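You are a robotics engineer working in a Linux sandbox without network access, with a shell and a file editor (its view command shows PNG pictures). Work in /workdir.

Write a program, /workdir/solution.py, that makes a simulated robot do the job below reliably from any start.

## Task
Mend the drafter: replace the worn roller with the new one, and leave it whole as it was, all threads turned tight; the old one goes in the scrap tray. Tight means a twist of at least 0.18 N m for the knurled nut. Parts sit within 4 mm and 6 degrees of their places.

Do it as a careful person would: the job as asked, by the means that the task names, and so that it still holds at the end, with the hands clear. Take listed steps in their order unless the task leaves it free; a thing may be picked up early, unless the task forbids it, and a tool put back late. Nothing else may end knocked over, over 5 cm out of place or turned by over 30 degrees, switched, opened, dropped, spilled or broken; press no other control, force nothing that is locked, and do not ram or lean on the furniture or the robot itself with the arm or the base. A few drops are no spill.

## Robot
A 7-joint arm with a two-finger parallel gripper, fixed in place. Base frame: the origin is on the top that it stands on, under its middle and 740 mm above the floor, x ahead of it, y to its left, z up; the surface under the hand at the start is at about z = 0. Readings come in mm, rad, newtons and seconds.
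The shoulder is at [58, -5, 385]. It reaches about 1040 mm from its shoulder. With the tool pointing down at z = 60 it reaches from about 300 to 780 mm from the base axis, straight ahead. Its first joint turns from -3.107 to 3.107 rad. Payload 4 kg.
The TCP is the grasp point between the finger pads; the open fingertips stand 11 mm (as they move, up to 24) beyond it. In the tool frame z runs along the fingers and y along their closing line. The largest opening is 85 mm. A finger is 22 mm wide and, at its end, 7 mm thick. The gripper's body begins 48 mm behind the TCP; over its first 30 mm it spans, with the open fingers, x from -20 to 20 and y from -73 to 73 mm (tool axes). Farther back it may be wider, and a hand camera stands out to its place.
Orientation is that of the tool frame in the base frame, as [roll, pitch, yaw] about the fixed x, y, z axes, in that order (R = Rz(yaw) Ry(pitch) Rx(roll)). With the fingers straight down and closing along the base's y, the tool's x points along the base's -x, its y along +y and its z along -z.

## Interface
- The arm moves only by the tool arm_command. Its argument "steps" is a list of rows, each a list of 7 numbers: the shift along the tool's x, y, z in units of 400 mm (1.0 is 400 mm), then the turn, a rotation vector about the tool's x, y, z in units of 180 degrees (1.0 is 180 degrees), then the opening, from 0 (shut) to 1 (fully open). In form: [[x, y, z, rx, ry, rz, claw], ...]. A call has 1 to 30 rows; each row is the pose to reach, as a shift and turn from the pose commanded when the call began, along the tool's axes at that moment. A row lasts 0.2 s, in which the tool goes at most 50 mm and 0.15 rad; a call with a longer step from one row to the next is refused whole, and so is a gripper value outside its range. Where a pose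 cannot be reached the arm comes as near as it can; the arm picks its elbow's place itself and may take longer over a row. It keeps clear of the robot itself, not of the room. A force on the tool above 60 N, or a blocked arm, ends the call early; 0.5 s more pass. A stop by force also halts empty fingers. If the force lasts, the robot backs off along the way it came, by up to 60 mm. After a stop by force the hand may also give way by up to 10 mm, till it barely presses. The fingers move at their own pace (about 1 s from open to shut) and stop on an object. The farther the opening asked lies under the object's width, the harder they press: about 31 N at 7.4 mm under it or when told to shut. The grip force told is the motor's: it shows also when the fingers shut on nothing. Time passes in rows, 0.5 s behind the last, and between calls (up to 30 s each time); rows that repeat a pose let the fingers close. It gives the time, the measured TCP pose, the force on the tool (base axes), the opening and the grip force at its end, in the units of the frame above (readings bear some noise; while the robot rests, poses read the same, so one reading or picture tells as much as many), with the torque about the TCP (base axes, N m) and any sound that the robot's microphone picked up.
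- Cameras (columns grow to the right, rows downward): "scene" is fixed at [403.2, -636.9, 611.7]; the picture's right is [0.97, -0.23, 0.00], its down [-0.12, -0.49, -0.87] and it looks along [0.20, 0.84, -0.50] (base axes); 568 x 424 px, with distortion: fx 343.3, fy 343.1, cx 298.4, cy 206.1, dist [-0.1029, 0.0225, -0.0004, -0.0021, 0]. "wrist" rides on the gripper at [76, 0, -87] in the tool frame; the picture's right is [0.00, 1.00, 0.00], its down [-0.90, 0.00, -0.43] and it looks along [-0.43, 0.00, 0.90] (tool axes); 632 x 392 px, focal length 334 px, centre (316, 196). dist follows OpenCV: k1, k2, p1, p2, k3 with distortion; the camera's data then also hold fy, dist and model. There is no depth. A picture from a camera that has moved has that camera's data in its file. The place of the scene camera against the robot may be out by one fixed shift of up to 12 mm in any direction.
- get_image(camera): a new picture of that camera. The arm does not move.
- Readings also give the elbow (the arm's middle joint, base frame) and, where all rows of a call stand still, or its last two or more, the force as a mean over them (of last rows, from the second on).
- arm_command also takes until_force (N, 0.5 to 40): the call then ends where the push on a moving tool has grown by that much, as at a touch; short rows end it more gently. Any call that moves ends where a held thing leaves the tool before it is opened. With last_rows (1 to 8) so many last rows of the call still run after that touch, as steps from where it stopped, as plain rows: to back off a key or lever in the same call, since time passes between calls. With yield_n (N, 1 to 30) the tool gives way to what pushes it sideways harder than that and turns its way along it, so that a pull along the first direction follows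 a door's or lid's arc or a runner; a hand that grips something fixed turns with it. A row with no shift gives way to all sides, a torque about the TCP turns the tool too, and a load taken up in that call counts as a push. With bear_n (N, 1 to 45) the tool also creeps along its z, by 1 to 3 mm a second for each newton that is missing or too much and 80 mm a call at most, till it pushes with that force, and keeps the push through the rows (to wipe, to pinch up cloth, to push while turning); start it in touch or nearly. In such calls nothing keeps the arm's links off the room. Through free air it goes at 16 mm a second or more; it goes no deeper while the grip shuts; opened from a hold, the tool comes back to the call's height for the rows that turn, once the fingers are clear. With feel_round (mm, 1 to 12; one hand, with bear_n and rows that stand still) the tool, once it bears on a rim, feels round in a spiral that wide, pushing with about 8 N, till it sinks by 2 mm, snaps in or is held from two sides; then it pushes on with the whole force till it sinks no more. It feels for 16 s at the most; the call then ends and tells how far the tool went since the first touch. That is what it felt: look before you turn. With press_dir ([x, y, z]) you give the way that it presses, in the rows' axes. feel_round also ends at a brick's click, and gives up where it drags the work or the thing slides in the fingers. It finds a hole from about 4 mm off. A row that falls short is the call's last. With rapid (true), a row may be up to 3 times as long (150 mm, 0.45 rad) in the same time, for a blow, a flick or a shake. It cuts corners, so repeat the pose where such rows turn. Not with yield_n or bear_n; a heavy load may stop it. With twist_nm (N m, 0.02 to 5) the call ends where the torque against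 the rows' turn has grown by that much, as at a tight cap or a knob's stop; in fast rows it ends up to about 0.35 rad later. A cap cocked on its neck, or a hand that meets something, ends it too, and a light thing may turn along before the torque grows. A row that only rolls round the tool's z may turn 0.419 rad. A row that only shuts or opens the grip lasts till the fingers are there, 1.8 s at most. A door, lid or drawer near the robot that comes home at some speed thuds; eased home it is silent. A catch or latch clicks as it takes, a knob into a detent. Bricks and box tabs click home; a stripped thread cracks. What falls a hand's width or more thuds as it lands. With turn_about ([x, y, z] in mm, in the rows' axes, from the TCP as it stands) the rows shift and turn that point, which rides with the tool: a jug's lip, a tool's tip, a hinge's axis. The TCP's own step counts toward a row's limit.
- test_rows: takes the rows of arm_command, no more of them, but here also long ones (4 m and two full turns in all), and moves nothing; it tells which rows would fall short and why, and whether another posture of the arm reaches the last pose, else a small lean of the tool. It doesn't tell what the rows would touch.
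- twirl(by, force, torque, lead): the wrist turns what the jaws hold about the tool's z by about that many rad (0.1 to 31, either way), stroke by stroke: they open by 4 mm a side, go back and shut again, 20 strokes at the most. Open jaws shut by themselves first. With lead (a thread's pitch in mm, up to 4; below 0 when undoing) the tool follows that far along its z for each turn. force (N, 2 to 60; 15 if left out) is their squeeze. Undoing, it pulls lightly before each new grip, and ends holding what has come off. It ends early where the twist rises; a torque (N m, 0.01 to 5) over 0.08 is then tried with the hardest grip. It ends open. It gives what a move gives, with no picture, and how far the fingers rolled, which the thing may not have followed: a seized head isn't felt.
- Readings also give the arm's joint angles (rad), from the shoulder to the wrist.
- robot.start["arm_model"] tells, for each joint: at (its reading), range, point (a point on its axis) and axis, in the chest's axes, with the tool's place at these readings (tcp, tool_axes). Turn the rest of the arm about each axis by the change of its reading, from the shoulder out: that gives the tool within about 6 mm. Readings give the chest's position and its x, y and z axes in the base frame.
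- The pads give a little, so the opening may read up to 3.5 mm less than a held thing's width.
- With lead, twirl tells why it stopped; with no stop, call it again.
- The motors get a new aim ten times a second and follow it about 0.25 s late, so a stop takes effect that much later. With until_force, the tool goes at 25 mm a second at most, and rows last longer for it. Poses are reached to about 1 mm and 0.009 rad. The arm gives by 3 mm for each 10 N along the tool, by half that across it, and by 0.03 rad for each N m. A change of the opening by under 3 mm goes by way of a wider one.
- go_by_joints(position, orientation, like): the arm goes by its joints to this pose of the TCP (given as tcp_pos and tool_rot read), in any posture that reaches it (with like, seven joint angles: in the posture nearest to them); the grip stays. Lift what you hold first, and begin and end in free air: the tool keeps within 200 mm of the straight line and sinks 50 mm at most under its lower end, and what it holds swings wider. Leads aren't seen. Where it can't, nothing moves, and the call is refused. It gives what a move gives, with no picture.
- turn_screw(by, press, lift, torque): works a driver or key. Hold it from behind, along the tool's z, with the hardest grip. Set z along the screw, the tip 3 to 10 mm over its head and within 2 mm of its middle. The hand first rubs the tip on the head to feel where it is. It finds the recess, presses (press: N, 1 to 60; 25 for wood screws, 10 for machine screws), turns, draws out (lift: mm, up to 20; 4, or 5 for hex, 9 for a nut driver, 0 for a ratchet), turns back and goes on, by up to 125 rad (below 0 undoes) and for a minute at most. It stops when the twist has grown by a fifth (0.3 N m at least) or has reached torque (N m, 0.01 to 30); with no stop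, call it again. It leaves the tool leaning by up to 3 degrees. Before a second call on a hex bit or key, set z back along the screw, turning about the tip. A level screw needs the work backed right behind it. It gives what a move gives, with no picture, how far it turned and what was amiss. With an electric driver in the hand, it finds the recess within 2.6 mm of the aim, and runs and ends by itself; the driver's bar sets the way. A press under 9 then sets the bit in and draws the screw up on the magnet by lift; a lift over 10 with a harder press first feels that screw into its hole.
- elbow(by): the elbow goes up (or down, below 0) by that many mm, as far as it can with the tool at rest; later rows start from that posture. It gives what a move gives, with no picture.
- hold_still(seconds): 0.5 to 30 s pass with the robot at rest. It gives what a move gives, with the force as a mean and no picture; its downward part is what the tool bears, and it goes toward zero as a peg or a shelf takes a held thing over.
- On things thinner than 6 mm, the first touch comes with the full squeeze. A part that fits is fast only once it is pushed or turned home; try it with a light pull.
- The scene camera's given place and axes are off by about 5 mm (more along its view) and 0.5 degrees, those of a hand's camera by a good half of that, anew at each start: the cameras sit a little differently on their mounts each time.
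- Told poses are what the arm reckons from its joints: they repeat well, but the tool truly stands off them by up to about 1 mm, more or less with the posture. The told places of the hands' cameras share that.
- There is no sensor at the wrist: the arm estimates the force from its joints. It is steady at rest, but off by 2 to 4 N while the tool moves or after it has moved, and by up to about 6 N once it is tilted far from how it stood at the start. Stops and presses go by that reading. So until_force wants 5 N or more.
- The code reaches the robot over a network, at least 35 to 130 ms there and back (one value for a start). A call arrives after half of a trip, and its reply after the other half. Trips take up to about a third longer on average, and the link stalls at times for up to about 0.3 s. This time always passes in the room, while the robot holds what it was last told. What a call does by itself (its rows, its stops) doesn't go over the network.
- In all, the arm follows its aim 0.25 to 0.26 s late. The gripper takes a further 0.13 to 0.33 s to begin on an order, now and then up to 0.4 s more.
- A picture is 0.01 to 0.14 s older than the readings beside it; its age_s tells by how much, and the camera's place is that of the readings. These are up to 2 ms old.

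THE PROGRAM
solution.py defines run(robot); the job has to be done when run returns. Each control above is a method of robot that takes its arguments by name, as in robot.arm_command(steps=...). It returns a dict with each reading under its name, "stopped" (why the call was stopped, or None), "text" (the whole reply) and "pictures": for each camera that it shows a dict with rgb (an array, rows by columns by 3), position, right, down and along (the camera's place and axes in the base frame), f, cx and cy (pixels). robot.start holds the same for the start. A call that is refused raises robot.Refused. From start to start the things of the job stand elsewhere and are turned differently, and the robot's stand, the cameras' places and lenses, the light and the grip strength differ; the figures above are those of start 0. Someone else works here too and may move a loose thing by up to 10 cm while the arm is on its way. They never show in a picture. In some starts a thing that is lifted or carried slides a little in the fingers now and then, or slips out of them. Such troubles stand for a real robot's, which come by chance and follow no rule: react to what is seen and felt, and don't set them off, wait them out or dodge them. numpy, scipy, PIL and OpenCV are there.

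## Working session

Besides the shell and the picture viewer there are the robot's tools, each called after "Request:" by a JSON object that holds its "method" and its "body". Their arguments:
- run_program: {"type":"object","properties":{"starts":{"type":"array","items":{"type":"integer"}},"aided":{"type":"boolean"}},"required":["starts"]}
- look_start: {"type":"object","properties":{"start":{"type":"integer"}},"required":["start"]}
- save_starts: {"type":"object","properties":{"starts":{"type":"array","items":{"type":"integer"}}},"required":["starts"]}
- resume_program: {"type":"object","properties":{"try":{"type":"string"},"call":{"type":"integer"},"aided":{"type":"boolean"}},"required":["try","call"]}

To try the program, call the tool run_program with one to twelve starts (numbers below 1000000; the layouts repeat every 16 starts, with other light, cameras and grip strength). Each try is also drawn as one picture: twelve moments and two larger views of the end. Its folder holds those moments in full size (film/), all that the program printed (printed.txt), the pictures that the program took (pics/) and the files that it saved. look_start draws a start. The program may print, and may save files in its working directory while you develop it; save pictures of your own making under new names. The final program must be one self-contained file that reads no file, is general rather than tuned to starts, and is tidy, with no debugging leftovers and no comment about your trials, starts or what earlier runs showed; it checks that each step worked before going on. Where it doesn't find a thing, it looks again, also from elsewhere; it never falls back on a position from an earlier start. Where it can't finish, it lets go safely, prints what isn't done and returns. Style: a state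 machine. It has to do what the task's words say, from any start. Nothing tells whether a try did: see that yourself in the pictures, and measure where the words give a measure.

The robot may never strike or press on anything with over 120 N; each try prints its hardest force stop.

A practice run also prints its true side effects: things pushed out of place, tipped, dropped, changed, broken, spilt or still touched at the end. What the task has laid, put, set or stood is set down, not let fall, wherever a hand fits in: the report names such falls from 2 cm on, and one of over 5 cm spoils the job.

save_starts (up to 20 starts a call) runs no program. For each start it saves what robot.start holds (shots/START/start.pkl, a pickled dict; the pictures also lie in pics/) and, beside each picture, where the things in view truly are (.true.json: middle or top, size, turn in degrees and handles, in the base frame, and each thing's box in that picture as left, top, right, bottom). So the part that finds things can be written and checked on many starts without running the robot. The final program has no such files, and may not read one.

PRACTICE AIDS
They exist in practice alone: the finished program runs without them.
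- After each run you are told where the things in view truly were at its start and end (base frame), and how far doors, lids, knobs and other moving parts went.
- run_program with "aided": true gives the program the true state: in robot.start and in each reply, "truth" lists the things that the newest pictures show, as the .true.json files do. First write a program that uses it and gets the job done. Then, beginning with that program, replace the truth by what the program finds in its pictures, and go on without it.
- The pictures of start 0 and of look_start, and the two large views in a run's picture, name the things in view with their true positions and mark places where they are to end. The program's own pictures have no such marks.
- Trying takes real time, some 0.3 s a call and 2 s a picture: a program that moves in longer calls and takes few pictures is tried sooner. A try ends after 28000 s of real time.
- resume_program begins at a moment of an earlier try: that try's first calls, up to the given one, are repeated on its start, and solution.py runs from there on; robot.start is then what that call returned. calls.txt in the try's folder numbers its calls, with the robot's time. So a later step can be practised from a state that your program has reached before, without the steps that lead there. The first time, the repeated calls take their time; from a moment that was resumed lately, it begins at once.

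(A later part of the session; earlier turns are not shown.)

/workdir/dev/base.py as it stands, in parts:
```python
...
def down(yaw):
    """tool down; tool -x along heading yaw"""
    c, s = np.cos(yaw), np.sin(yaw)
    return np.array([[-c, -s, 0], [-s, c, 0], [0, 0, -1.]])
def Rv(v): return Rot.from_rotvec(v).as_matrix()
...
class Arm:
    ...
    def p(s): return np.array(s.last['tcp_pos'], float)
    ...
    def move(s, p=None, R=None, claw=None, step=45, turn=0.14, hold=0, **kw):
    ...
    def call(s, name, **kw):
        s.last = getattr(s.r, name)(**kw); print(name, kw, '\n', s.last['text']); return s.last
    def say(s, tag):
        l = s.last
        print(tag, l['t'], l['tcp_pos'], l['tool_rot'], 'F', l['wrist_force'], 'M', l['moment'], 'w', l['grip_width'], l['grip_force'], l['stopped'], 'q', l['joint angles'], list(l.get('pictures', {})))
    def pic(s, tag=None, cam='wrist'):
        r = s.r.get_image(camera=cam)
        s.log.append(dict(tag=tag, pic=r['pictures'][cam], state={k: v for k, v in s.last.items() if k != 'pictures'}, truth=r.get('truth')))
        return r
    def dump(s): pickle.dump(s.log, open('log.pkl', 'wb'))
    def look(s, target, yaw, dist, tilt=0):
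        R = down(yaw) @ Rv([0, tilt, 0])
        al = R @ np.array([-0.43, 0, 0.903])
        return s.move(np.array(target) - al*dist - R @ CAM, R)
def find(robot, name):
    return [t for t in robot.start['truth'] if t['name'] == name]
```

View /workdir/pics/a.png

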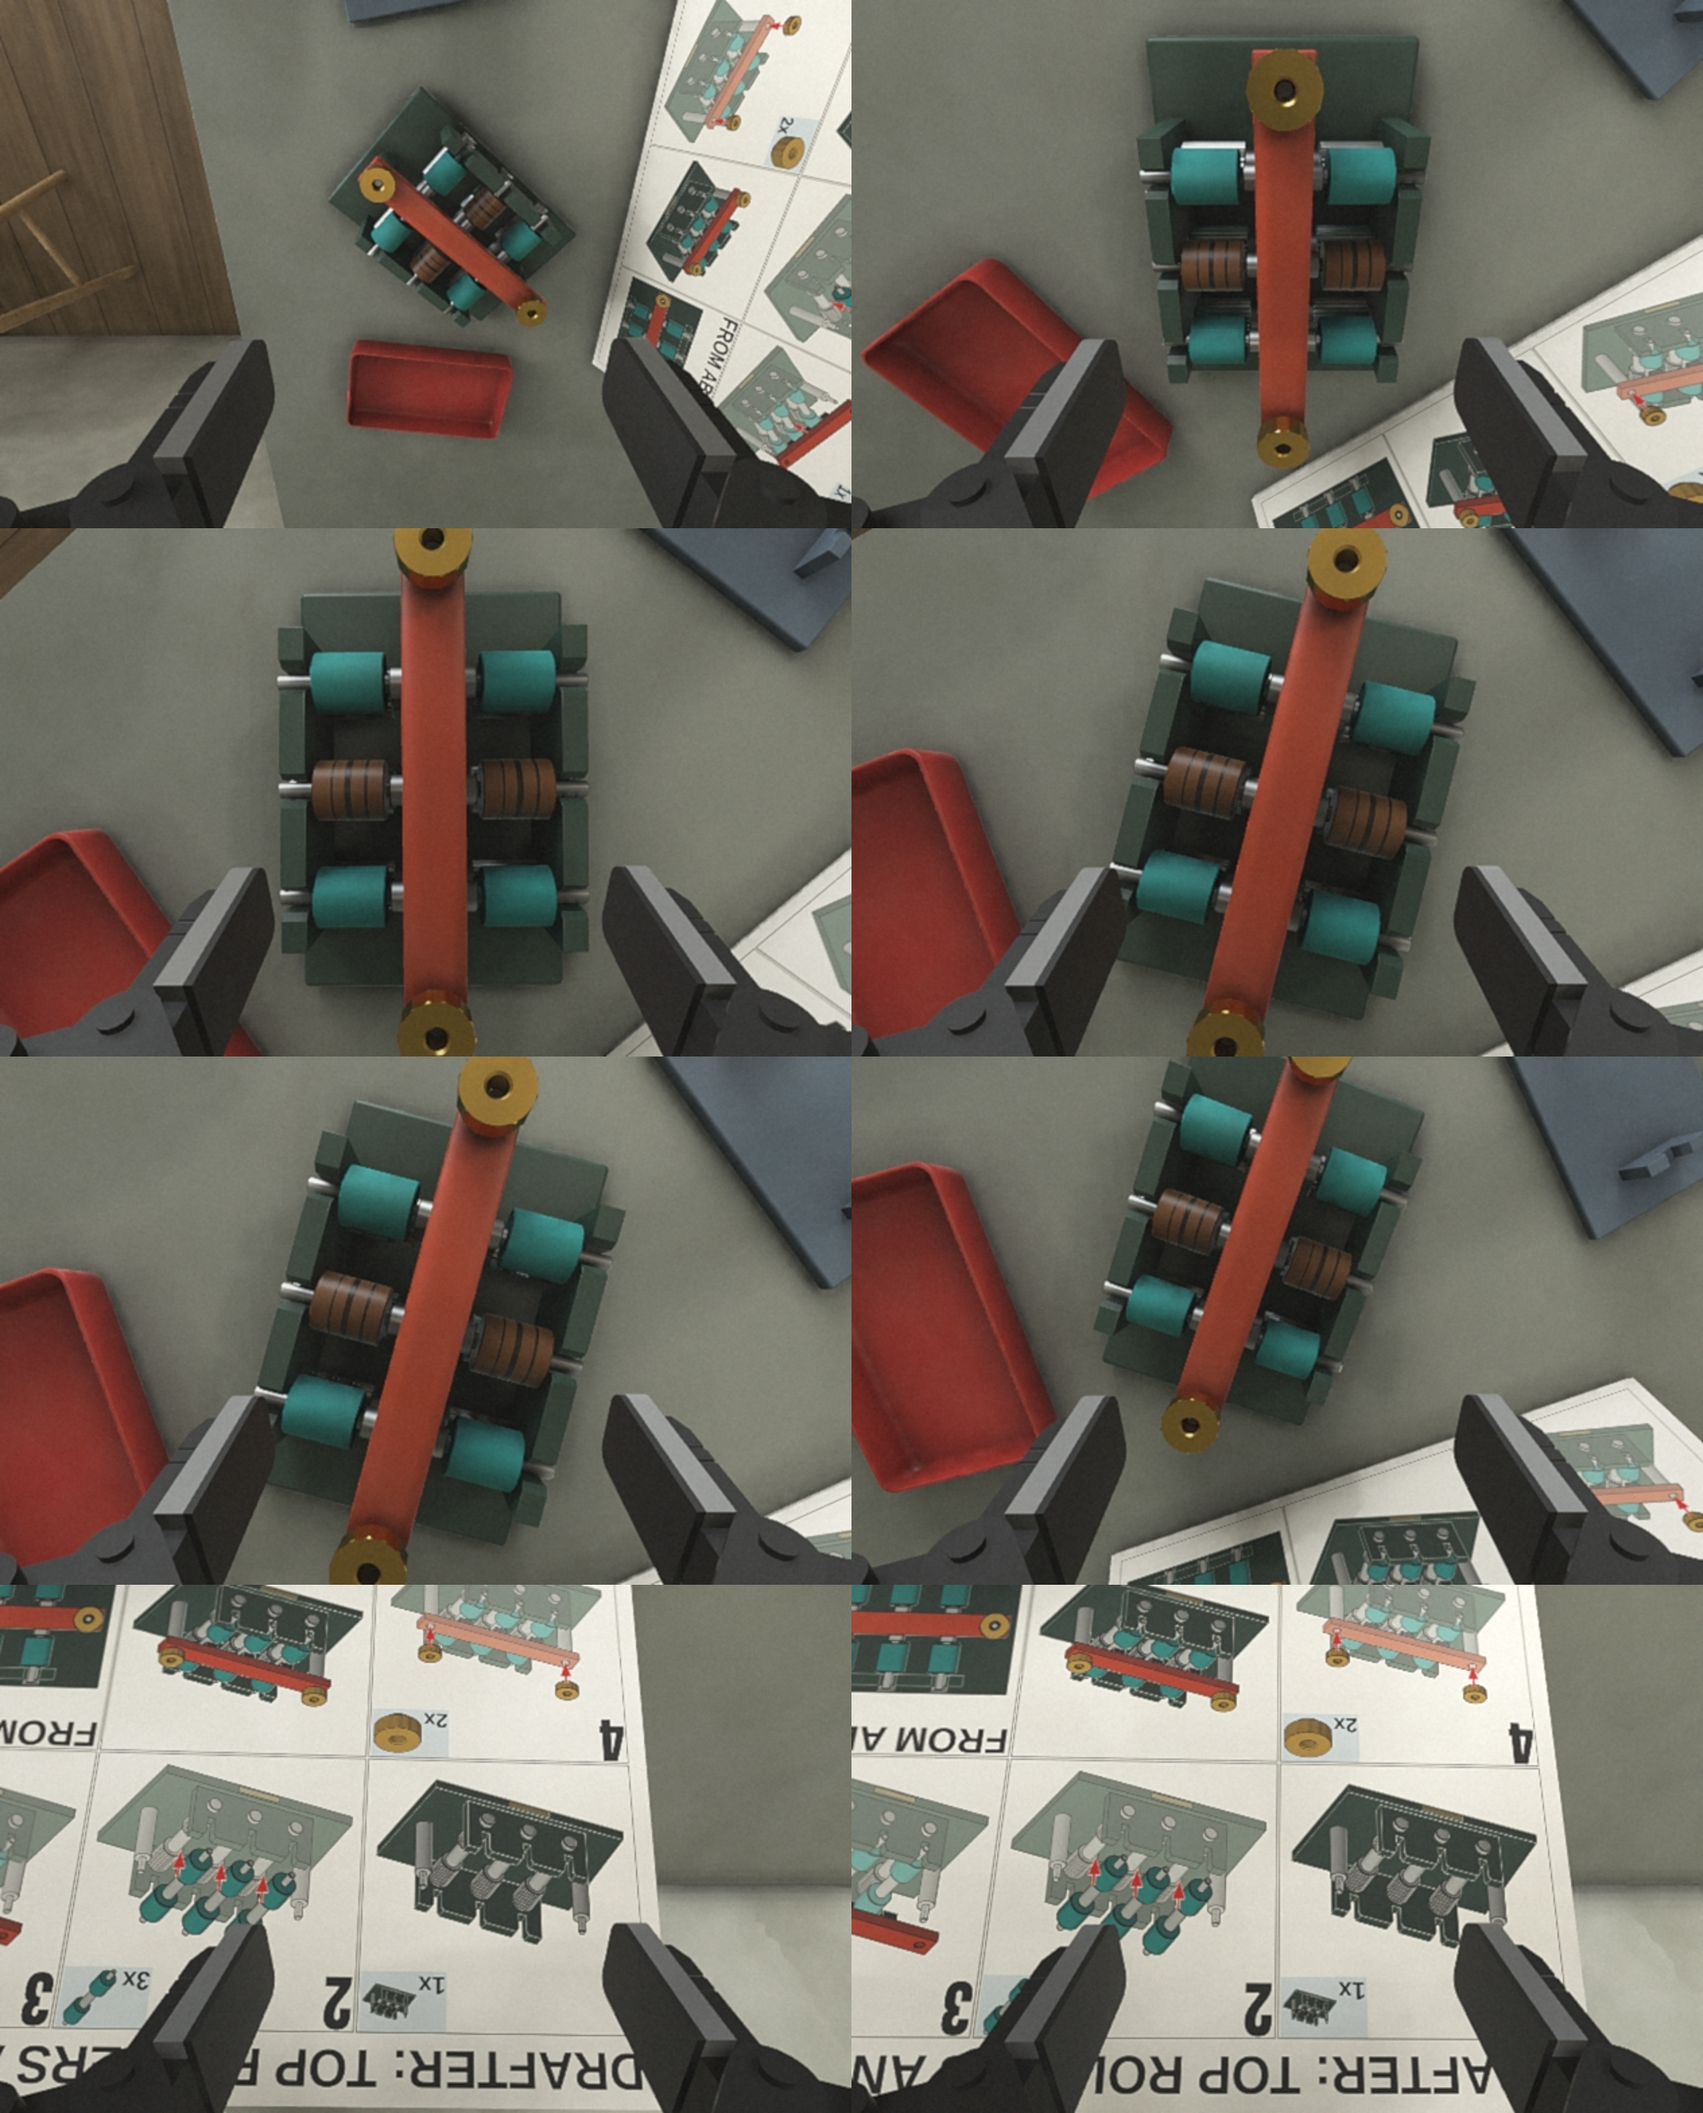

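```bash
cd /workdir; cat >> dev/base.py <<'EOF'

class Kin:
    def __init__(s, start):
        m = start['arm_model']
        C = np.array(start['chest axes']).T; o = np.array(start['chest position'])
        s.at = np.array(m['at']); s.rng = np.array(m['range'])
        s.pt = np.array(m['point']) @ C.T + o; s.ax = np.array(m['axis']) @ C.T
        s.ax /= np.linalg.norm(s.ax, axis=1)[:, None]
        s.p0 = C @ np.array(m['tcp']) + o; s.R0 = Rot.from_matrix(C @ np.array(m['tool_axes']).T).as_matrix()
    def fk(s, q):
        R = np.eye(3); t = np.zeros(3); pts = []; axs = []
        for i in range(7):
            pts.append(R @ s.pt[i] + t); axs.append(R @ s.ax[i])
            Ri = Rv(s.ax[i] * (q[i] - s.at[i]))
            t = t + R @ (s.pt[i] - Ri @ s.pt[i]); R = R @ Ri
        return R @ s.p0 + t, R @ s.R0, np.array(pts), np.array(axs)
    def ik(s, p, R, q7=0):
        az = np.arctan2(p[1] - s.pt[0][1], p[0] - s.pt[0][0])
        q = np.array([az, .6, 0, 1.5, 0, 1.0, 0.])
        h = np.arctan2(-R[1, 0], -R[0, 0])
        q[6] = (h - az + 2*np.pi) % (2*np.pi) - np.pi
        for _ in range(40):
            pp, RR, pts, axs = s.fk(q)
            e = np.r_[(p - pp)/300, Rot.from_matrix(R @ RR.T).as_rotvec()]
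            J = np.vstack([np.cross(axs, pp - pts).T/300, axs.T]); J[:, 2] = 0
            q += np.clip(J.T @ np.linalg.solve(J @ J.T + 1e-3*np.eye(6), e), -.3, .3)
            q = np.clip(q, s.rng[:, 0], s.rng[:, 1])
            if np.abs(e).max() < 1e-4: break
        return q, np.abs(e).max()
def goj(a, p, R):
    q, e = Kin(a.r.start).ik(np.array(p, float), R)
    print('ik', q.round(2), e)
    return a.call('go_by_joints', position=[float(x) for x in p], orientation=[float(x) for x in Rot.from_matrix(R).as_euler('xyz')], like=[float(x) for x in q])
def tr(a, *names):
    r = a.pic()
    for t in r['truth']:
        if t['name'] in names: print('   T', t['name'], t.get('centre', t.get('top')), t['yaw'], t.get('tilt'))
EOF
cat dev/base.py > solution.py; cat >> solution.py <<'EOF'
def run(robot):
    a = Arm(robot)
    st = find(robot, 'drafter stand')[0]; c = np.array(st['centre']); y = np.radians(st['yaw'])
    nuts = [np.array(t['centre']) for t in find(robot, 'knurled nut')]
    az = np.arctan2(c[1], c[0]-60)
    goj(a, [c[0], c[1], 350], down(az-np.pi))
    R = down(-np.pi)
    a.move([420, -20, 200], R)
    a.move([420, -20, 50], R); a.move([420, -20, 50], R)
    for w in (85, 70, 55, 40, 30, 16, 0):
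        a.move([420, -20, 32], R, claw=w/85, hold=5)
        a.move([420, -20, 5], R, step=2, until_force=6)
        a.call('hold_still', seconds=0.5)
        a.move([420, -20, 32], R)
        a.pic()
    a.move([420, -20, 200], R, claw=55/85)
    R = down(y - np.pi)
    n = nuts[0]
    a.move([n[0], n[1], 200], R); a.pic()
    a.move([n[0], n[1], 150], R); a.pic()
    a.move([n[0], n[1], 116], R, step=10); a.pic()
    a.dump()
EOF
```

```text
(no output)
```

Request:
{"method": "run_program", "body": {"starts": [0], "aided": true}}

```text
start 0: the program ran to its end; ended at 64 s after 46 calls; force stops 0; side effects: none; picture: runs/003_start0/film.png
truly, at the start (base frame, mm): drafter stand middle [533.0, 159.0, 49.0], turned 48.0 degrees; roller middle [499.0, 122.0, 62.0], turned 48.0 degrees; roller middle [149.0, 231.0, 14.0], turned -13.0 degrees; roller middle [566.0, 196.0, 62.0], turned 48.0 degrees; weighting arm middle [533.0, 159.0, 80.0], turned 48.0 degrees; knurled nut middle [470.0, 89.0, 98.0], turned 48.0 degrees; knurled nut middle [596.0, 229.0, 98.0], turned 48.0 degrees; worn roller middle [533.0, 159.0, 62.0], turned 48.0 degrees; draft scrap top [766.0, 129.0, 4.0], turned -8.0 degrees; spare roller board middle [282.0, 145.0, 17.0], turned 9.0 degrees; drafter leaflet middle [527.0, 444.0, 133.0], turned -2.0 degrees
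truly, at the end (base frame, mm): drafter stand middle [533.0, 159.0, 49.0], turned 48.0 degrees; roller middle [499.0, 122.0, 62.0], turned 48.0 degrees; roller middle [149.0, 231.0, 14.0], turned -13.0 degrees; roller middle [566.0, 196.0, 62.0], turned 48.0 degrees; weighting arm middle [533.0, 159.0, 80.0], turned 48.0 degrees; knurled nut middle [470.0, 89.0, 98.0], turned 48.0 degrees; knurled nut middle [596.0, 229.0, 98.0], turned 48.0 degrees; worn roller middle [533.0, 159.0, 62.0], turned 48.0 degrees; draft scrap top [766.0, 129.0, 4.0], turned -8.0 degrees; spare roller board middle [282.0, 145.0, 17.0], turned 9.0 degrees; scrap tray middle [766.0, 129.0, 16.0], turned -8.0 degrees; drafter leaflet middle [527.0, 444.0, 133.0], turned -2.0 degrees
force on the tool changed by as much as was asked; the commanded pose now lies on the row's line, as far along as the tool got q [-0.049, 0.899, 0.012, 2.143, -0.093, 0.099, 0.15] []
hold_still {'seconds': 0.5} 
 t: 51.0
tcp_pos: [420.5, -19.1, 24.2]
tool_rot: [-3.141, 0.0, 0.002]
wrist_force: [-0.4, -0.4, 0.1]
mean force: [-0.28, -0.42, 0.1]
moment: [-0.11, -0.04, -0.03]
grip_width: 16.5
grip_force: 0.1
joint angles: [-0.049, 0.899, 0.012, 2.143, -0.093, 0.099, 0.15]
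elbow: [389.0, -21.0, 647.1]
chest position: [0.0, 0.1, 385.0]
chest axes: [[1.0, 0.0, 0.0], [0.0, 1.0, 0.0], [0.0, 0.0, 1.0]]
move 51.8 [419.3, -20.6, 31.4] [3.141, 0.0, -0.007] F [-0.9, -0.5, 0.1] M [-0.08, -0.07, -0.01] w 16.5 0.1 None q [-0.051, 0.878, 0.014, 2.149, -0.094, 0.115, 0.147] []
move 53.8 [420.3, -19.2, 32.8] [3.142, -0.002, 0.002] F [-0.6, -0.5, 0.4] M [-0.15, 0.01, -0.11] w 0.0 22.8 None q [-0.047, 0.874, 0.014, 2.147, -0.091, 0.119, 0.15] []
move 55.9 [420.8, -19.8, 23.8] [3.142, 0.0, 0.002] F [0.3, -0.4, 0.6] M [-0.02, 0.01, -0.1] w 0.0 22.5 stopped in row 7: the force on the tool changed by as much as was asked; the commanded pose now lies on the row's line, as far along as the tool got q [-0.051, 0.901, 0.012, 2.142, -0.091, 0.099, 0.15] []
hold_still {'seconds': 0.5} 
 t: 57.0
tcp_pos: [420.7, -19.8, 23.8]
tool_rot: [3.142, -0.002, 0.002]
wrist_force: [0.4, -0.5, 0.1]
mean force: [0.42, -0.46, 0.16]
moment: [-0.01, 0.08, -0.08]
grip_width: 0.0
grip_force: 22.5
joint angles: [-0.051, 0.901, 0.012, 2.143, -0.091, 0.098, 0.15]
elbow: [389.1, -22.1, 646.0]
chest position: [0.0, 0.1, 385.0]
chest axes: [[1.0, 0.0, 0.0], [0.0, 1.0, 0.0], [0.0, 0.0, 1.0]]
move 57.9 [419.7, -19.8, 32.2] [3.142, -0.002, 0.002] F [-0.7, -1.0, -0.3] M [0.06, -0.02, -0.16] w 0.0 22.8 None q [-0.049, 0.876, 0.014, 2.149, -0.091, 0.115, 0.15] []
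move 59.4 [421.0, -19.4, 200.3] [3.138, 0.002, -0.005] F [0.2, -0.5, 0.3] M [-0.17, 0.04, -0.1] w 55.7 0.1 None q [0.007, 0.438, 0.082, 2.084, -0.054, 0.623, 0.106] []
move 61.5 [469.5, 89.3, 199.5] [3.14, 0.005, 0.841] F [-0.5, -0.8, 0.4] M [-0.14, 0.02, -0.05] w 55.7 0.0 None q [0.108, 0.545, -0.152, 1.888, 0.126, 0.721, 0.51] []
move 62.6 [470.2, 89.0, 149.5] [-3.138, -0.002, 0.838] F [0.4, -0.4, 0.4] M [-0.17, 0.01, 0.06] w 55.7 0.1 None q [0.113, 0.642, -0.136, 1.93, 0.143, 0.576, 0.497] []
move 64.2 [469.2, 89.2, 116.5] [-3.138, -0.004, 0.84] F [0.4, 0.3, 0.4] M [-0.27, 0.02, -0.14] w 55.7 0.0 None q [0.126, 0.714, -0.119, 1.95, 0.157, 0.487, 0.485] []
```

```bash
cd /workdir; d=$(ls -d runs/* | tail -1); echo $d; grep -E "^(move|ik|tcp_pos|wrist_force|grip_w|stopp|joint ang)" $d/printed.txt | cut -c1-200; tail -3 $d/calls.txt
```

```text
runs/003_start0
ik [0.32 0.49 0.   1.39 0.   1.26 0.  ] 1.1380182699488027e-06
tcp_pos: [533.3, 158.7, 349.8]
wrist_force: [0.9, 0.6, 0.6]
grip_width: 85.1
joint angles: [0.316, 0.496, -0.005, 1.384, 0.002, 1.264, 0.002]
move 10.3 [420.2, -19.8, 200.2] [3.138, -0.002, 0.002] F [0.5, 1.2, 0.2] M [-0.43, 0.06, 0.07] w 85.1 0.0 None q [0.01, 0.436, 0.087, 2.089, -0.059, 0.616, 0.119] []
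move 11.9 [420.2, -19.6, 50.0] [-3.139, 0.0, 0.002] F [0.5, -1.1, -0.1] M [-0.05, 0.07, -0.05] w 85.1 0.0 None q [-0.049, 0.827, 0.016, 2.152, -0.098, 0.162, 0.159] []
move 12.8 [420.2, -19.4, 49.7] [3.142, 0.0, -0.005] F [-0.1, -0.5, 0.0] M [-0.2, -0.02, 0.0] w 85.1 0.1 None q [-0.04, 0.827, 0.023, 2.152, -0.101, 0.164, 0.15] []
move 14.6 [420.1, -20.7, 32.8] [-3.141, -0.002, 0.003] F [-0.9, -0.6, 0.6] M [-0.31, 0.0, -0.21] w 85.1 0.0 None q [-0.049, 0.874, 0.016, 2.149, -0.096, 0.117, 0.159] []
move 18.0 [419.8, -20.0, 11.0] [3.141, -0.002, 0.005] F [0.1, 0.7, 1.4] M [-0.3, 0.05, -0.12] w 85.1 0.3 stopped in row 14: the force on the tool changed by as much as was asked; the commanded pose no
tcp_pos: [420.6, -20.3, 11.0]
wrist_force: [-0.4, 0.4, 0.7]
grip_width: 85.1
joint angles: [-0.054, 0.937, 0.009, 2.136, -0.096, 0.068, 0.159]
move 19.9 [418.8, -20.1, 32.0] [-3.141, -0.002, -0.005] F [0.0, 0.5, 0.2] M [-0.21, 0.12, -0.17] w 85.1 0.1 None q [-0.049, 0.876, 0.014, 2.152, -0.099, 0.112, 0.152] []
move 22.7 [420.9, -19.4, 31.7] [-3.14, 0.007, -0.006] F [0.5, 0.5, 0.5] M [-0.12, 0.07, 0.0] w 70.3 0.1 None q [-0.047, 0.88, 0.016, 2.138, -0.099, 0.133, 0.152] []
move 25.5 [419.7, -20.5, 16.1] [3.141, 0.0, 0.004] F [0.4, 0.0, 1.3] M [-0.21, 0.31, 0.03] w 70.3 0.3 stopped in row 11: the force on the tool changed by as much as was asked; the commanded pose now l
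tcp_pos: [419.7, -20.5, 16.1]
wrist_force: [0.6, 0.0, 1.2]
grip_width: 70.3
joint angles: [-0.054, 0.922, 0.009, 2.142, -0.094, 0.079, 0.157]
move 27.6 [420.1, -20.4, 31.7] [3.141, 0.0, 0.004] F [0.5, -0.4, 0.1] M [-0.17, 0.03, -0.12] w 70.3 0.1 None q [-0.049, 0.878, 0.014, 2.147, -0.094, 0.117, 0.155] []
move 29.5 [420.3, -19.4, 32.2] [-3.141, 0.0, -0.005] F [0.3, -0.5, 0.9] M [-0.08, 0.04, -0.06] w 55.2 0.0 None q [-0.045, 0.876, 0.016, 2.145, -0.099, 0.122, 0.148] []
move 31.9 [420.6, -19.5, 20.1] [-3.141, 0.0, -0.005] F [-0.7, 0.0, 1.5] M [-0.18, -0.06, -0.2] w 55.2 0.1 stopped in row 9: the force on the tool changed by as much as was asked; the commanded pose no
tcp_pos: [420.1, -20.4, 20.0]
wrist_force: [-0.2, -0.6, 0.9]
grip_width: 55.2
joint angles: [-0.052, 0.911, 0.01, 2.14, -0.093, 0.091, 0.155]
move 33.9 [419.2, -19.9, 32.1] [3.141, 0.0, -0.007] F [0.0, -0.6, 0.1] M [-0.13, 0.11, -0.17] w 55.2 0.0 None q [-0.047, 0.876, 0.016, 2.149, -0.098, 0.117, 0.148] []
move 35.8 [420.3, -19.7, 31.8] [-3.142, 0.0, 0.004] F [0.2, -0.8, 0.5] M [-0.11, 0.16, -0.1] w 40.3 0.2 None q [-0.047, 0.878, 0.014, 2.145, -0.094, 0.119, 0.152] []
move 37.8 [420.7, -19.5, 22.6] [-3.142, 0.0, 0.004] F [-0.3, -0.3, 1.5] M [-0.14, 0.1, -0.18] w 40.3 0.0 stopped in row 7: the force on the tool changed by as much as was asked; the commanded pose now
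tcp_pos: [420.7, -19.5, 22.6]
wrist_force: [-0.2, -0.3, 1.4]
grip_width: 40.3
joint angles: [-0.049, 0.904, 0.012, 2.142, -0.094, 0.098, 0.152]
move 39.9 [419.7, -20.4, 31.6] [-3.141, 0.0, -0.007] F [-0.6, -1.3, -0.2] M [-0.05, 0.06, -0.01] w 40.3 0.0 None q [-0.051, 0.878, 0.014, 2.149, -0.096, 0.115, 0.148] []
move 41.9 [419.9, -19.3, 32.5] [-3.141, 0.0, 0.002] F [-0.1, -1.5, 0.4] M [0.05, 0.08, -0.06] w 30.5 0.2 None q [-0.047, 0.876, 0.014, 2.147, -0.093, 0.119, 0.152] []
move 44.0 [420.5, -20.2, 23.4] [-3.141, 0.0, 0.003] F [-0.6, -1.5, 0.8] M [0.14, 0.07, 0.13] w 30.5 0.1 stopped in row 7: the force on the tool changed by as much as was asked; the commanded pose now 
tcp_pos: [420.3, -20.2, 23.4]
wrist_force: [-0.4, -1.5, 0.3]
grip_width: 30.5
joint angles: [-0.051, 0.901, 0.012, 2.143, -0.093, 0.098, 0.152]
move 45.9 [419.6, -20.1, 32.2] [-3.141, 0.0, 0.002] F [0.0, 0.1, 0.1] M [-0.29, 0.07, -0.12] w 30.5 0.0 None q [-0.049, 0.876, 0.014, 2.149, -0.091, 0.117, 0.152] []
move 47.9 [419.8, -20.1, 32.1] [-3.141, 0.0, 0.002] F [-0.3, 0.1, 0.0] M [-0.26, -0.01, 0.0] w 16.5 0.1 None q [-0.049, 0.876, 0.014, 2.149, -0.091, 0.117, 0.152] []
move 49.9 [420.6, -19.1, 24.2] [-3.141, 0.0, 0.002] F [-0.2, -0.5, 0.2] M [-0.14, -0.11, -0.07] w 16.5 0.0 stopped in row 7: the force on the tool changed by as much as was asked; the commanded pose n
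tcp_pos: [420.5, -19.1, 24.2]
wrist_force: [-0.4, -0.4, 0.1]
grip_width: 16.5
joint angles: [-0.049, 0.899, 0.012, 2.143, -0.093, 0.099, 0.15]
move 51.8 [419.3, -20.6, 31.4] [3.141, 0.0, -0.007] F [-0.9, -0.5, 0.1] M [-0.08, -0.07, -0.01] w 16.5 0.1 None q [-0.051, 0.878, 0.014, 2.149, -0.094, 0.115, 0.147] []
move 53.8 [420.3, -19.2, 32.8] [3.142, -0.002, 0.002] F [-0.6, -0.5, 0.4] M [-0.15, 0.01, -0.11] w 0.0 22.8 None q [-0.047, 0.874, 0.014, 2.147, -0.091, 0.119, 0.15] []
move 55.9 [420.8, -19.8, 23.8] [3.142, 0.0, 0.002] F [0.3, -0.4, 0.6] M [-0.02, 0.01, -0.1] w 0.0 22.5 stopped in row 7: the force on the tool changed by as much as was asked; the commanded pose now l
tcp_pos: [420.7, -19.8, 23.8]
wrist_force: [0.4, -0.5, 0.1]
grip_width: 0.0
joint angles: [-0.051, 0.901, 0.012, 2.143, -0.091, 0.098, 0.15]
move 57.9 [419.7, -19.8, 32.2] [3.142, -0.002, 0.002] F [-0.7, -1.0, -0.3] M [0.06, -0.02, -0.16] w 0.0 22.8 None q [-0.049, 0.876, 0.014, 2.149, -0.091, 0.115, 0.15] []
move 59.4 [421.0, -19.4, 200.3] [3.138, 0.002, -0.005] F [0.2, -0.5, 0.3] M [-0.17, 0.04, -0.1] w 55.7 0.1 None q [0.007, 0.438, 0.082, 2.084, -0.054, 0.623, 0.106] []
move 61.5 [469.5, 89.3, 199.5] [3.14, 0.005, 0.841] F [-0.5, -0.8, 0.4] M [-0.14, 0.02, -0.05] w 55.7 0.0 None q [0.108, 0.545, -0.152, 1.888, 0.126, 0.721, 0.51] []
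move 62.6 [470.2, 89.0, 149.5] [-3.138, -0.002, 0.838] F [0.4, -0.4, 0.4] M [-0.17, 0.01, 0.06] w 55.7 0.1 None q [0.113, 0.642, -0.136, 1.93, 0.143, 0.576, 0.497] []
move 64.2 [469.2, 89.2, 116.5] [-3.138, -0.004, 0.84] F [0.4, 0.3, 0.4] M [-0.27, 0.02, -0.14] w 55.7 0.0 None q [0.126, 0.714, -0.119, 1.95, 0.157, 0.487, 0.485] []
44 62.8 s get_image
45 64.2 s arm_command
46 64.3 s get_image
```

```bash
cd /workdir; cat dev/base.py > solution.py; cat >> solution.py <<'EOF'
def run(robot):
    a = Arm(robot); a.claw = 55/85
    a.move(claw=36/85, hold=4); a.pic()
    for i in range(4):
        r = a.call('twirl', by=-12, force=20, lead=-1.25)
        tr(a, 'knurled nut', 'drafter stand')
        if r['grip_force'] > 3: break
    a.move(a.p+[0,0,30], claw=0)
    tr(a, 'knurled nut', 'drafter stand')
    a.dump()
EOF
```

```text
(no output)
```

Request:
{"method": "resume_program", "body": {"try": "runs/003_start0", "call": 46, "aided": true}}

```text
start 0: the program ran to its end; ended at 253 s after 10 calls; force stops 0; side effects: draft nut is still touched; picture: runs/004_start0/film.png
truly, at the start (base frame, mm): drafter stand middle [533.0, 159.0, 49.0], turned 48.0 degrees; roller middle [499.0, 122.0, 62.0], turned 48.0 degrees; roller middle [149.0, 231.0, 14.0], turned -13.0 degrees; roller middle [566.0, 196.0, 62.0], turned 48.0 degrees; weighting arm middle [533.0, 159.0, 80.0], turned 48.0 degrees; knurled nut middle [470.0, 89.0, 98.0], turned 48.0 degrees; knurled nut middle [596.0, 229.0, 98.0], turned 48.0 degrees; worn roller middle [533.0, 159.0, 62.0], turned 48.0 degrees; draft scrap top [766.0, 129.0, 4.0], turned -8.0 degrees; spare roller board middle [282.0, 145.0, 17.0], turned 9.0 degrees; drafter leaflet middle [527.0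, 444.0, 133.0], turned -2.0 degrees
truly, at the end (base frame, mm): drafter stand middle [533.0, 159.0, 49.0], turned 48.0 degrees; roller middle [499.0, 122.0, 62.0], turned 48.0 degrees; roller middle [149.0, 231.0, 14.0], turned -13.0 degrees; roller middle [566.0, 196.0, 62.0], turned 48.0 degrees; weighting arm middle [533.0, 159.0, 80.0], turned 48.0 degrees; knurled nut middle [470.0, 89.0, 140.0], turned -129.0 degrees; knurled nut middle [596.0, 229.0, 98.0], turned 48.0 degrees; worn roller middle [533.0, 159.0, 62.0], turned 48.0 degrees; draft scrap top [766.0, 129.0, 4.0], turned -8.0 degrees; spare roller board middle [282.0, 145.0, 17.0], turned 9.0 degrees; scrap tray middle [766.0, 129.0, 16.0], turned -8.0 degrees; drafter leaflet middle [527.0, 444.0, 133.0], turned -2.0 degrees
move 66.4 [469.4, 89.2, 116.7] [-3.138, -0.003, 0.84] F [0.5, 0.1, 0.4] M [-0.19, 0.03, -0.09] w 36.7 0.1 None q [0.126, 0.714, -0.119, 1.95, 0.157, 0.485, 0.485] []
twirl {'by': -12, 'force': 20, 'lead': -1.25} 
 t: 127.1
tcp_pos: [469.7, 88.9, 119.6]
tool_rot: [-3.137, 0.005, -2.873]
wrist_force: [-0.6, 0.2, -0.9]
mean force: [-0.58, 0.13, -0.89]
moment: [-0.16, -0.08, -0.08]
grip_width: 45.1
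grip_force: 0.1
joint angles: [-0.304, 0.887, -0.803, 1.936, 0.96, 0.756, 2.334]
elbow: [366.0, -104.1, 654.0]
chest position: [0.0, 0.1, 385.0]
chest axes: [[1.0, 0.0, 0.0], [0.0, 1.0, 0.0], [0.0, 0.0, 1.0]]
fingers rolled: -12.008
strokes: 5
   T drafter stand [533.0, 159.0, 49.0] 48.0 0
   T knurled nut [470.0, 89.0, 100.0] 15.0 0
   T knurled nut [596.0, 229.0, 98.0] 48.0 0
twirl {'by': -12, 'force': 20, 'lead': -1.25} 
 t: 197.6
tcp_pos: [470.6, 88.6, 122.9]
tool_rot: [3.133, 0.01, 2.839]
wrist_force: [-0.6, 0.0, -0.6]
mean force: [-0.52, 0.14, -0.55]
moment: [-0.12, -0.07, -0.07]
grip_width: 45.1
grip_force: 0.1
joint angles: [-0.253, 0.829, -0.696, 1.943, 0.852, 0.675, 1.859]
elbow: [356.0, -83.0, 672.0]
chest position: [0.0, 0.1, 385.0]
chest axes: [[1.0, 0.0, 0.0], [0.0, 1.0, 0.0], [0.0, 0.0, 1.0]]
fingers rolled: -12.008
strokes: 5
   T drafter stand [533.0, 159.0, 49.0] 48.0 0
   T knurled nut [470.0, 89.0, 103.0] -18.0 0
   T knurled nut [596.0, 229.0, 98.0] 48.0 0
twirl {'by': -12, 'force': 20, 'lead': -1.25} 
 t: 251.8
tcp_pos: [470.4, 89.5, 130.4]
tool_rot: [3.136, 0.021, -2.22]
wrist_force: [-0.3, -0.5, -0.4]
moment: [-0.11, 0.09, -0.03]
grip_width: 30.0
grip_force: 30.9
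joint angles: [-0.415, 0.955, -0.986, 1.936, 1.063, 0.873, 2.916]
elbow: [368.2, -145.0, 632.0]
chest position: [0.0, 0.1, 385.0]
chest axes: [[1.0, 0.0, 0.0], [0.0, 1.0, 0.0], [0.0, 0.0, 1.0]]
fingers rolled: -10.647
strokes: 4
stopped: it has come off its thread and is still held
   T drafter stand [533.0, 159.0, 49.0] 48.0 0
   T knurled nut [470.0, 89.0, 109.0] -129.0 1
   T knurled nut [596.0, 229.0, 98.0] 48.0 0
move 252.7 [470.7, 88.9, 160.7] [3.136, 0.023, -2.22] F [0.1, 0.0, -0.4] M [-0.24, 0.01, -0.1] w 30.0 30.8 None q [-0.447, 0.908, -1.045, 1.916, 0.99, 0.929, 2.969] []
   T drafter stand [533.0, 159.0, 49.0] 48.0 0
   T knurled nut [470.0, 89.0, 140.0] -129.0 1
   T knurled nut [596.0, 229.0, 98.0] 48.0 0
```

```bash
cd /workdir; cat dev/base.py > solution.py; cat >> solution.py <<'EOF'
def run(robot):
    a = Arm(robot); a.claw = 0
    R = down(np.radians(48-180))
    goj(a, [470, 89, 170], R); a.pic()
    a.move([470, 89, 145], R); a.pic()
    for ax in (0, 1, 2):
      for sgn in (1,-1):
        for i in range(6):
            row = [0.]*7; row[ax] = sgn*0.3/400
            a.last = robot.arm_command(steps=[row]); a.say(f'ax{ax}')
    a.move([440, -30, 170], R)
    a.move([440, -30, 45], R)
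    a.move([440, -30, 20], R, step=2, until_force=6)
    a.move(claw=45/85, hold=4)
    a.move(a.p+[0,0,40]); a.pic()
    a.move([440, -30, 170], R); tr(a, 'knurled nut')
    a.move([596, 229, 170], R, claw=40/85)
    a.move([596, 229, 116.5], R, step=10)
    r = a.call('twirl', by=-31, force=20, lead=-1.25)
    r = a.call('twirl', by=-12, force=20, lead=-1.25)
    a.move(a.p+[0,0,40], claw=0)
    goj(a, [596, 229, 170], R); a.pic()
    a.move([500, -30, 170], R)
    a.move([500, -30, 45], R)
    a.move([500, -30, 20], R, step=2, until_force=6)
    a.move(claw=45/85, hold=4)
    a.move([500, -30, 170], R, claw=1); tr(a, 'knurled nut')
    a.dump()
EOF
```

```text
(no output)
```

Request:
{"method": "resume_program", "body": {"try": "runs/004_start0", "call": 56, "aided": true}}

```text
start 0: the program ran to its end; ended at 476 s after 61 calls; force stops 0; side effects: none; picture: runs/005_start0/film.png
truly, at the start (base frame, mm): drafter stand middle [533.0, 159.0, 49.0], turned 48.0 degrees; roller middle [499.0, 122.0, 62.0], turned 48.0 degrees; roller middle [149.0, 231.0, 14.0], turned -13.0 degrees; roller middle [566.0, 196.0, 62.0], turned 48.0 degrees; weighting arm middle [533.0, 159.0, 80.0], turned 48.0 degrees; knurled nut middle [470.0, 89.0, 98.0], turned 48.0 degrees; knurled nut middle [596.0, 229.0, 98.0], turned 48.0 degrees; worn roller middle [533.0, 159.0, 62.0], turned 48.0 degrees; draft scrap top [766.0, 129.0, 4.0], turned -8.0 degrees; spare roller board middle [282.0, 145.0, 17.0], turned 9.0 degrees; drafter leaflet middle [527.0, 444.0, 133.0], turned -2.0 degrees
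truly, at the end (base frame, mm): drafter stand middle [533.0, 159.0, 49.0], turned 48.0 degrees; roller middle [499.0, 122.0, 62.0], turned 48.0 degrees; roller middle [149.0, 231.0, 14.0], turned -13.0 degrees; weighting arm middle [533.0, 159.0, 80.0], turned 48.0 degrees; knurled nut middle [440.0, -29.0, 8.0], turned 46.0 degrees; knurled nut middle [596.0, 229.0, 103.0], turned 172.0 degrees; worn roller middle [533.0, 159.0, 62.0], turned 48.0 degrees; draft scrap top [766.0, 129.0, 4.0], turned -8.0 degrees; spare roller board middle [282.0, 145.0, 17.0], turned 9.0 degrees; scrap tray middle [766.0, 129.0, 16.0], turned -8.0 degrees
85.0]
chest axes: [[1.0, 0.0, 0.0], [0.0, 1.0, 0.0], [0.0, 0.0, 1.0]]
fingers rolled: -15.359
strokes: 6
twirl {'by': -12, 'force': 20, 'lead': -1.25} 
 t: 456.5
tcp_pos: [596.2, 228.7, 123.0]
tool_rot: [-3.137, 0.009, 3.042]
wrist_force: [-1.3, 0.6, 0.4]
mean force: [-1.33, 0.46, 0.37]
moment: [-0.2, -0.14, -0.15]
grip_width: 44.8
grip_force: 0.0
joint angles: [0.094, 1.045, -0.635, 1.307, 0.67, 0.998, 2.189]
elbow: [420.9, 28.1, 599.0]
chest position: [0.0, 0.1, 385.0]
chest axes: [[1.0, 0.0, 0.0], [0.0, 1.0, 0.0], [0.0, 0.0, 1.0]]
fingers rolled: -12.008
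strokes: 5
move 458.0 [595.9, 228.6, 162.8] [-3.131, 0.007, 3.042] F [-0.6, -0.4, 0.2] M [-0.02, -0.09, -0.03] w 0.0 22.2 None q [0.089, 0.99, -0.661, 1.283, 0.637, 1.079, 2.213] []
ik [0.4  0.87 0.   1.29 0.   0.98 0.44] 3.996234738303199e-06
go_by_joints {'position': [596.0, 229.0, 170.0], 'orientation': [3.141592653589793, 0.0, 0.8377580409572782], 'like': [0.4013975906342817, 0.8728533984399324, 0.0, 1.292309571242285, 0.00010347179960280394, 0.9765596940890249, 0.4364458934301132]} 
 t: 464.0
tcp_pos: [596.4, 228.2, 170.4]
tool_rot: [-3.14, 0.005, 0.838]
wrist_force: [-0.9, 0.1, 0.4]
moment: [-0.17, 0.04, -0.04]
grip_width: 0.0
grip_force: 22.8
joint angles: [0.389, 0.876, -0.021, 1.283, 0.019, 0.99, 0.424]
elbow: [361.0, 117.9, 654.1]
chest position: [0.0, 0.1, 385.0]
chest axes: [[1.0, 0.0, 0.0], [0.0, 1.0, 0.0], [0.0, 0.0, 1.0]]
move 466.9 [499.5, -29.1, 168.4] [3.14, -0.003, 0.841] F [-1.3, 0.5, 0.3] M [-0.25, -0.05, -0.12] w 0.0 23.2 None q [-0.101, 0.627, -0.044, 1.854, 0.038, 0.658, 0.874] []
move 468.1 [500.4, -29.5, 45.7] [-3.14, -0.002, 0.832] F [-0.7, -0.8, 0.5] M [0.01, 0.06, -0.09] w 0.0 23.3 None q [-0.091, 0.895, -0.028, 1.876, 0.056, 0.372, 0.853] []
move 471.5 [500.0, -29.8, 24.1] [-3.14, -0.002, 0.841] F [0.0, -0.6, 1.7] M [-0.02, 0.19, -0.06] w 0.0 23.6 stopped in row 13: the force on the tool changed by as much as was asked; the commanded pose now lies on the row's line, as far along as the tool got q [-0.091, 0.946, -0.028, 1.873, 0.065, 0.325, 0.855] []
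move 473.9 [500.4, -29.7, 24.4] [-3.14, -0.002, 0.841] F [-0.1, -1.2, 1.2] M [0.05, 0.09, 0.06] w 44.8 0.0 None q [-0.091, 0.946, -0.028, 1.871, 0.065, 0.328, 0.855] []
move 476.1 [499.5, -30.0, 168.5] [3.136, 0.003, 0.832] F [-1.2, -0.8, 0.7] M [-0.04, 0.07, -0.07] w 84.8 0.1 None q [-0.105, 0.628, -0.056, 1.852, 0.065, 0.661, 0.841] []
   T knurled nut [440.0, -29.0, 8.0] 46.0 0
   T knurled nut [596.0, 229.0, 103.0] 172.0 0
```

```bash
cd /workdir; d=$(ls -d runs/* | tail -1); echo $d; cat runs/004_start0/calls.txt | tail -3; grep -E "^(ax)" $d/printed.txt | cut -c1-70; tail -3 $d/calls.txt
```

```text
runs/005_start0
54 251.9 s get_image
55 252.7 s arm_command
56 252.9 s get_image
ax0 262.4 [469.9, 89.0, 145.1] [3.14, 0.002, 0.838] F [-1.1, -0.8, 0.3
ax0 263.2 [470.0, 89.1, 145.1] [3.14, 0.002, 0.838] F [-1.0, -0.8, 0.2
ax0 264.0 [470.3, 90.4, 145.0] [3.14, 0.002, 0.84] F [-0.4, -0.8, 0.3]
ax0 264.9 [470.3, 90.3, 145.0] [3.14, 0.002, 0.838] F [-0.1, -0.7, 0.0
ax0 265.7 [471.3, 90.2, 144.9] [3.14, 0.002, 0.838] F [-0.3, -1.1, 0.1
ax0 266.5 [471.1, 90.2, 144.8] [3.14, 0.002, 0.838] F [-0.2, -1.1, 0.1
ax0 267.3 [471.2, 90.2, 144.9] [3.14, 0.002, 0.838] F [-0.3, -0.9, 0.0
ax0 268.2 [471.2, 90.2, 144.9] [3.14, 0.002, 0.838] F [-0.2, -0.9, 0.0
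ax0 269.0 [471.2, 90.2, 144.9] [3.14, 0.002, 0.838] F [-0.2, -0.9, 0.0
ax0 270.0 [470.3, 89.8, 145.1] [3.14, 0.002, 0.838] F [-0.1, -0.5, -0.
ax0 270.8 [470.2, 89.9, 145.0] [3.14, 0.002, 0.838] F [0.0, -0.4, -0.1
ax0 271.7 [470.2, 89.9, 145.0] [3.14, 0.002, 0.838] F [0.0, -0.5, -0.1
ax1 272.5 [470.2, 89.9, 145.0] [3.14, 0.002, 0.838] F [0.0, -0.6, -0.2
ax1 273.3 [470.1, 88.6, 144.7] [3.14, 0.002, 0.838] F [-0.1, -0.7, 0.0
ax1 274.1 [470.1, 88.7, 144.7] [3.14, 0.002, 0.838] F [-0.1, -0.9, 0.1
ax1 275.0 [471.2, 88.4, 145.4] [3.14, 0.002, 0.838] F [-0.3, -0.9, 0.3
ax1 275.8 [471.1, 88.5, 145.4] [3.14, 0.002, 0.838] F [-0.3, -1.0, 0.1
ax1 276.6 [471.1, 88.5, 145.4] [3.14, 0.002, 0.838] F [-0.3, -0.9, 0.1
ax1 277.4 [471.1, 88.5, 145.4] [3.14, 0.002, 0.838] F [-0.4, -0.9, 0.1
ax1 278.3 [471.0, 88.5, 145.4] [3.14, 0.002, 0.838] F [-0.3, -0.9, 0.0
ax1 279.2 [471.1, 88.5, 145.4] [3.14, 0.002, 0.838] F [-0.3, -1.0, -0.
ax1 280.0 [470.0, 88.8, 145.2] [3.14, 0.002, 0.838] F [0.0, -1.0, 0.0]
ax1 280.8 [470.1, 88.8, 145.3] [3.14, 0.002, 0.838] F [-0.1, -0.9, -0.
ax1 281.6 [470.1, 88.7, 145.3] [3.14, 0.002, 0.838] F [-0.1, -0.8, -0.
ax2 282.4 [470.1, 88.7, 145.3] [3.14, 0.002, 0.838] F [0.0, -0.8, 0.0]
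ax2 283.3 [470.1, 88.7, 145.3] [3.14, 0.002, 0.838] F [-0.1, -0.7, 0.0
ax2 284.1 [469.9, 88.6, 143.8] [3.14, 0.002, 0.838] F [-0.5, -0.6, -0.
ax2 284.9 [470.1, 88.7, 144.0] [3.14, 0.002, 0.838] F [-0.5, -0.6, -0.
ax2 285.7 [470.1, 88.6, 143.9] [3.14, 0.002, 0.838] F [-0.6, -0.5, 0.0
ax2 286.6 [470.0, 88.7, 143.9] [3.14, 0.002, 0.838] F [-0.7, -0.5, 0.1
ax2 287.4 [470.1, 88.7, 143.9] [3.14, 0.002, 0.838] F [-0.6, -0.6, 0.0
ax2 288.2 [470.1, 88.7, 143.9] [3.14, 0.002, 0.838] F [-0.5, -0.6, 0.0
ax2 289.1 [470.1, 88.7, 143.9] [3.14, 0.002, 0.838] F [-0.5, -0.6, -0.
ax2 289.9 [470.1, 88.7, 143.9] [3.14, 0.002, 0.838] F [-0.6, -0.6, 0.0
ax2 290.7 [470.1, 88.6, 145.0] [3.14, 0.002, 0.838] F [-0.7, -0.6, -0.
ax2 291.6 [470.0, 88.6, 144.9] [3.14, 0.002, 0.838] F [-0.9, -0.6, -0.
115 473.9 s arm_command
116 476.1 s arm_command
117 476.3 s get_image
```

```bash
cd /workdir; grep -n -A18 "twirl {'by': -31" runs/005_start0/printed.txt | cut -c1-150; cat dev/base.py > solution.py; cat >> solution.py <<'EOF'
def run(robot):
    a = Arm(robot); a.claw = 1
    t0=time.time()
    R = down(np.radians(48-180))
    a.move([596, 229, 170], R, claw=40/85)
    a.move([596, 229, 122], R, step=10)
    print('wall', time.time()-t0)
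    r = a.call('twirl', by=-12, force=20, lead=-1.25)
    print('wall', time.time()-t0)
    a.move(a.p+[0,0,40], claw=0)
    goj(a, [596, 229, 170], R); a.pic()
    a.move([500, -30, 170], R)
    a.move([500, -30, 45], R)
    a.move([500, -30, 20], R, step=2, until_force=6)
    a.move(claw=45/85, hold=4)
    a.move([500, -30, 170], R, claw=1); tr(a, 'knurled nut')
    print('wall', time.time()-t0)
    c = np.array([533,159,0.]); y=np.radians(48-180); u=np.array([np.cos(y),np.sin(y),0]); v=np.array([-u[1],u[0],0])
    for s in (1,-1):
        a.look(c+s*94*u+[0,0,90], y, 170, 0); a.pic('armhole')
    a.move(c+[0,0,170], R, claw=42/85); a.pic('pre')
    a.move(c+[0,0,102], R, step=10); a.pic('pre')
    a.move(claw=0, hold=4); a.pic('held')
    a.move(c+[0,0,130], R, step=4); a.pic('held')
    a.move(c+[0,0,170], R); a.pic('held')
    print('wall', time.time()-t0)
    R2=down(np.radians(-90-80))
    a.move([480, -90, 170], R2)
    a.move([480, -90, 45], R2); a.pic('held')
    a.move([480, -90, 25], R2, step=2, until_force=6)
    a.move(claw=45/85, hold=4); a.pic('set')
    a.move([480, -90, 170], R2, claw=1); tr(a, 'knurled nut', 'weighting arm')
    a.look(c+[0,0,60], y, 240, 0.2); a.pic('open')
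    a.move(c+[0,0,170], down(y-np.pi/2), claw=32/85); a.pic('pre')
    print('wall', time.time()-t0)
    a.dump()
EOF
```

```text
61:twirl {'by': -31, 'force': 20, 'lead': -1.25} 
62- t: 384.9
63-tcp_pos: [595.7, 228.8, 120.7]
64-tool_rot: [-3.126, -0.004, -2.667]
65-wrist_force: [-0.3, -0.3, 0.0]
66-mean force: [-0.39, -0.34, 0.0]
67-moment: [-0.15, -0.12, 0.05]
68-grip_width: 45.1
69-grip_force: 0.0
70-joint angles: [0.061, 1.084, -0.733, 1.299, 0.77, 1.051, 2.705]
71-elbow: [430.1, 15.1, 585.0]
72-chest position: [0.0, 0.1, 385.0]
73-chest axes: [[1.0, 0.0, 0.0], [0.0, 1.0, 0.0], [0.0, 0.0, 1.0]]
74-fingers rolled: -15.359
75-strokes: 6
76-twirl {'by': -12, 'force': 20, 'lead': -1.25} 
77- t: 456.5
78-tcp_pos: [596.2, 228.7, 123.0]
79-tool_rot: [-3.137, 0.009, 3.042]
```

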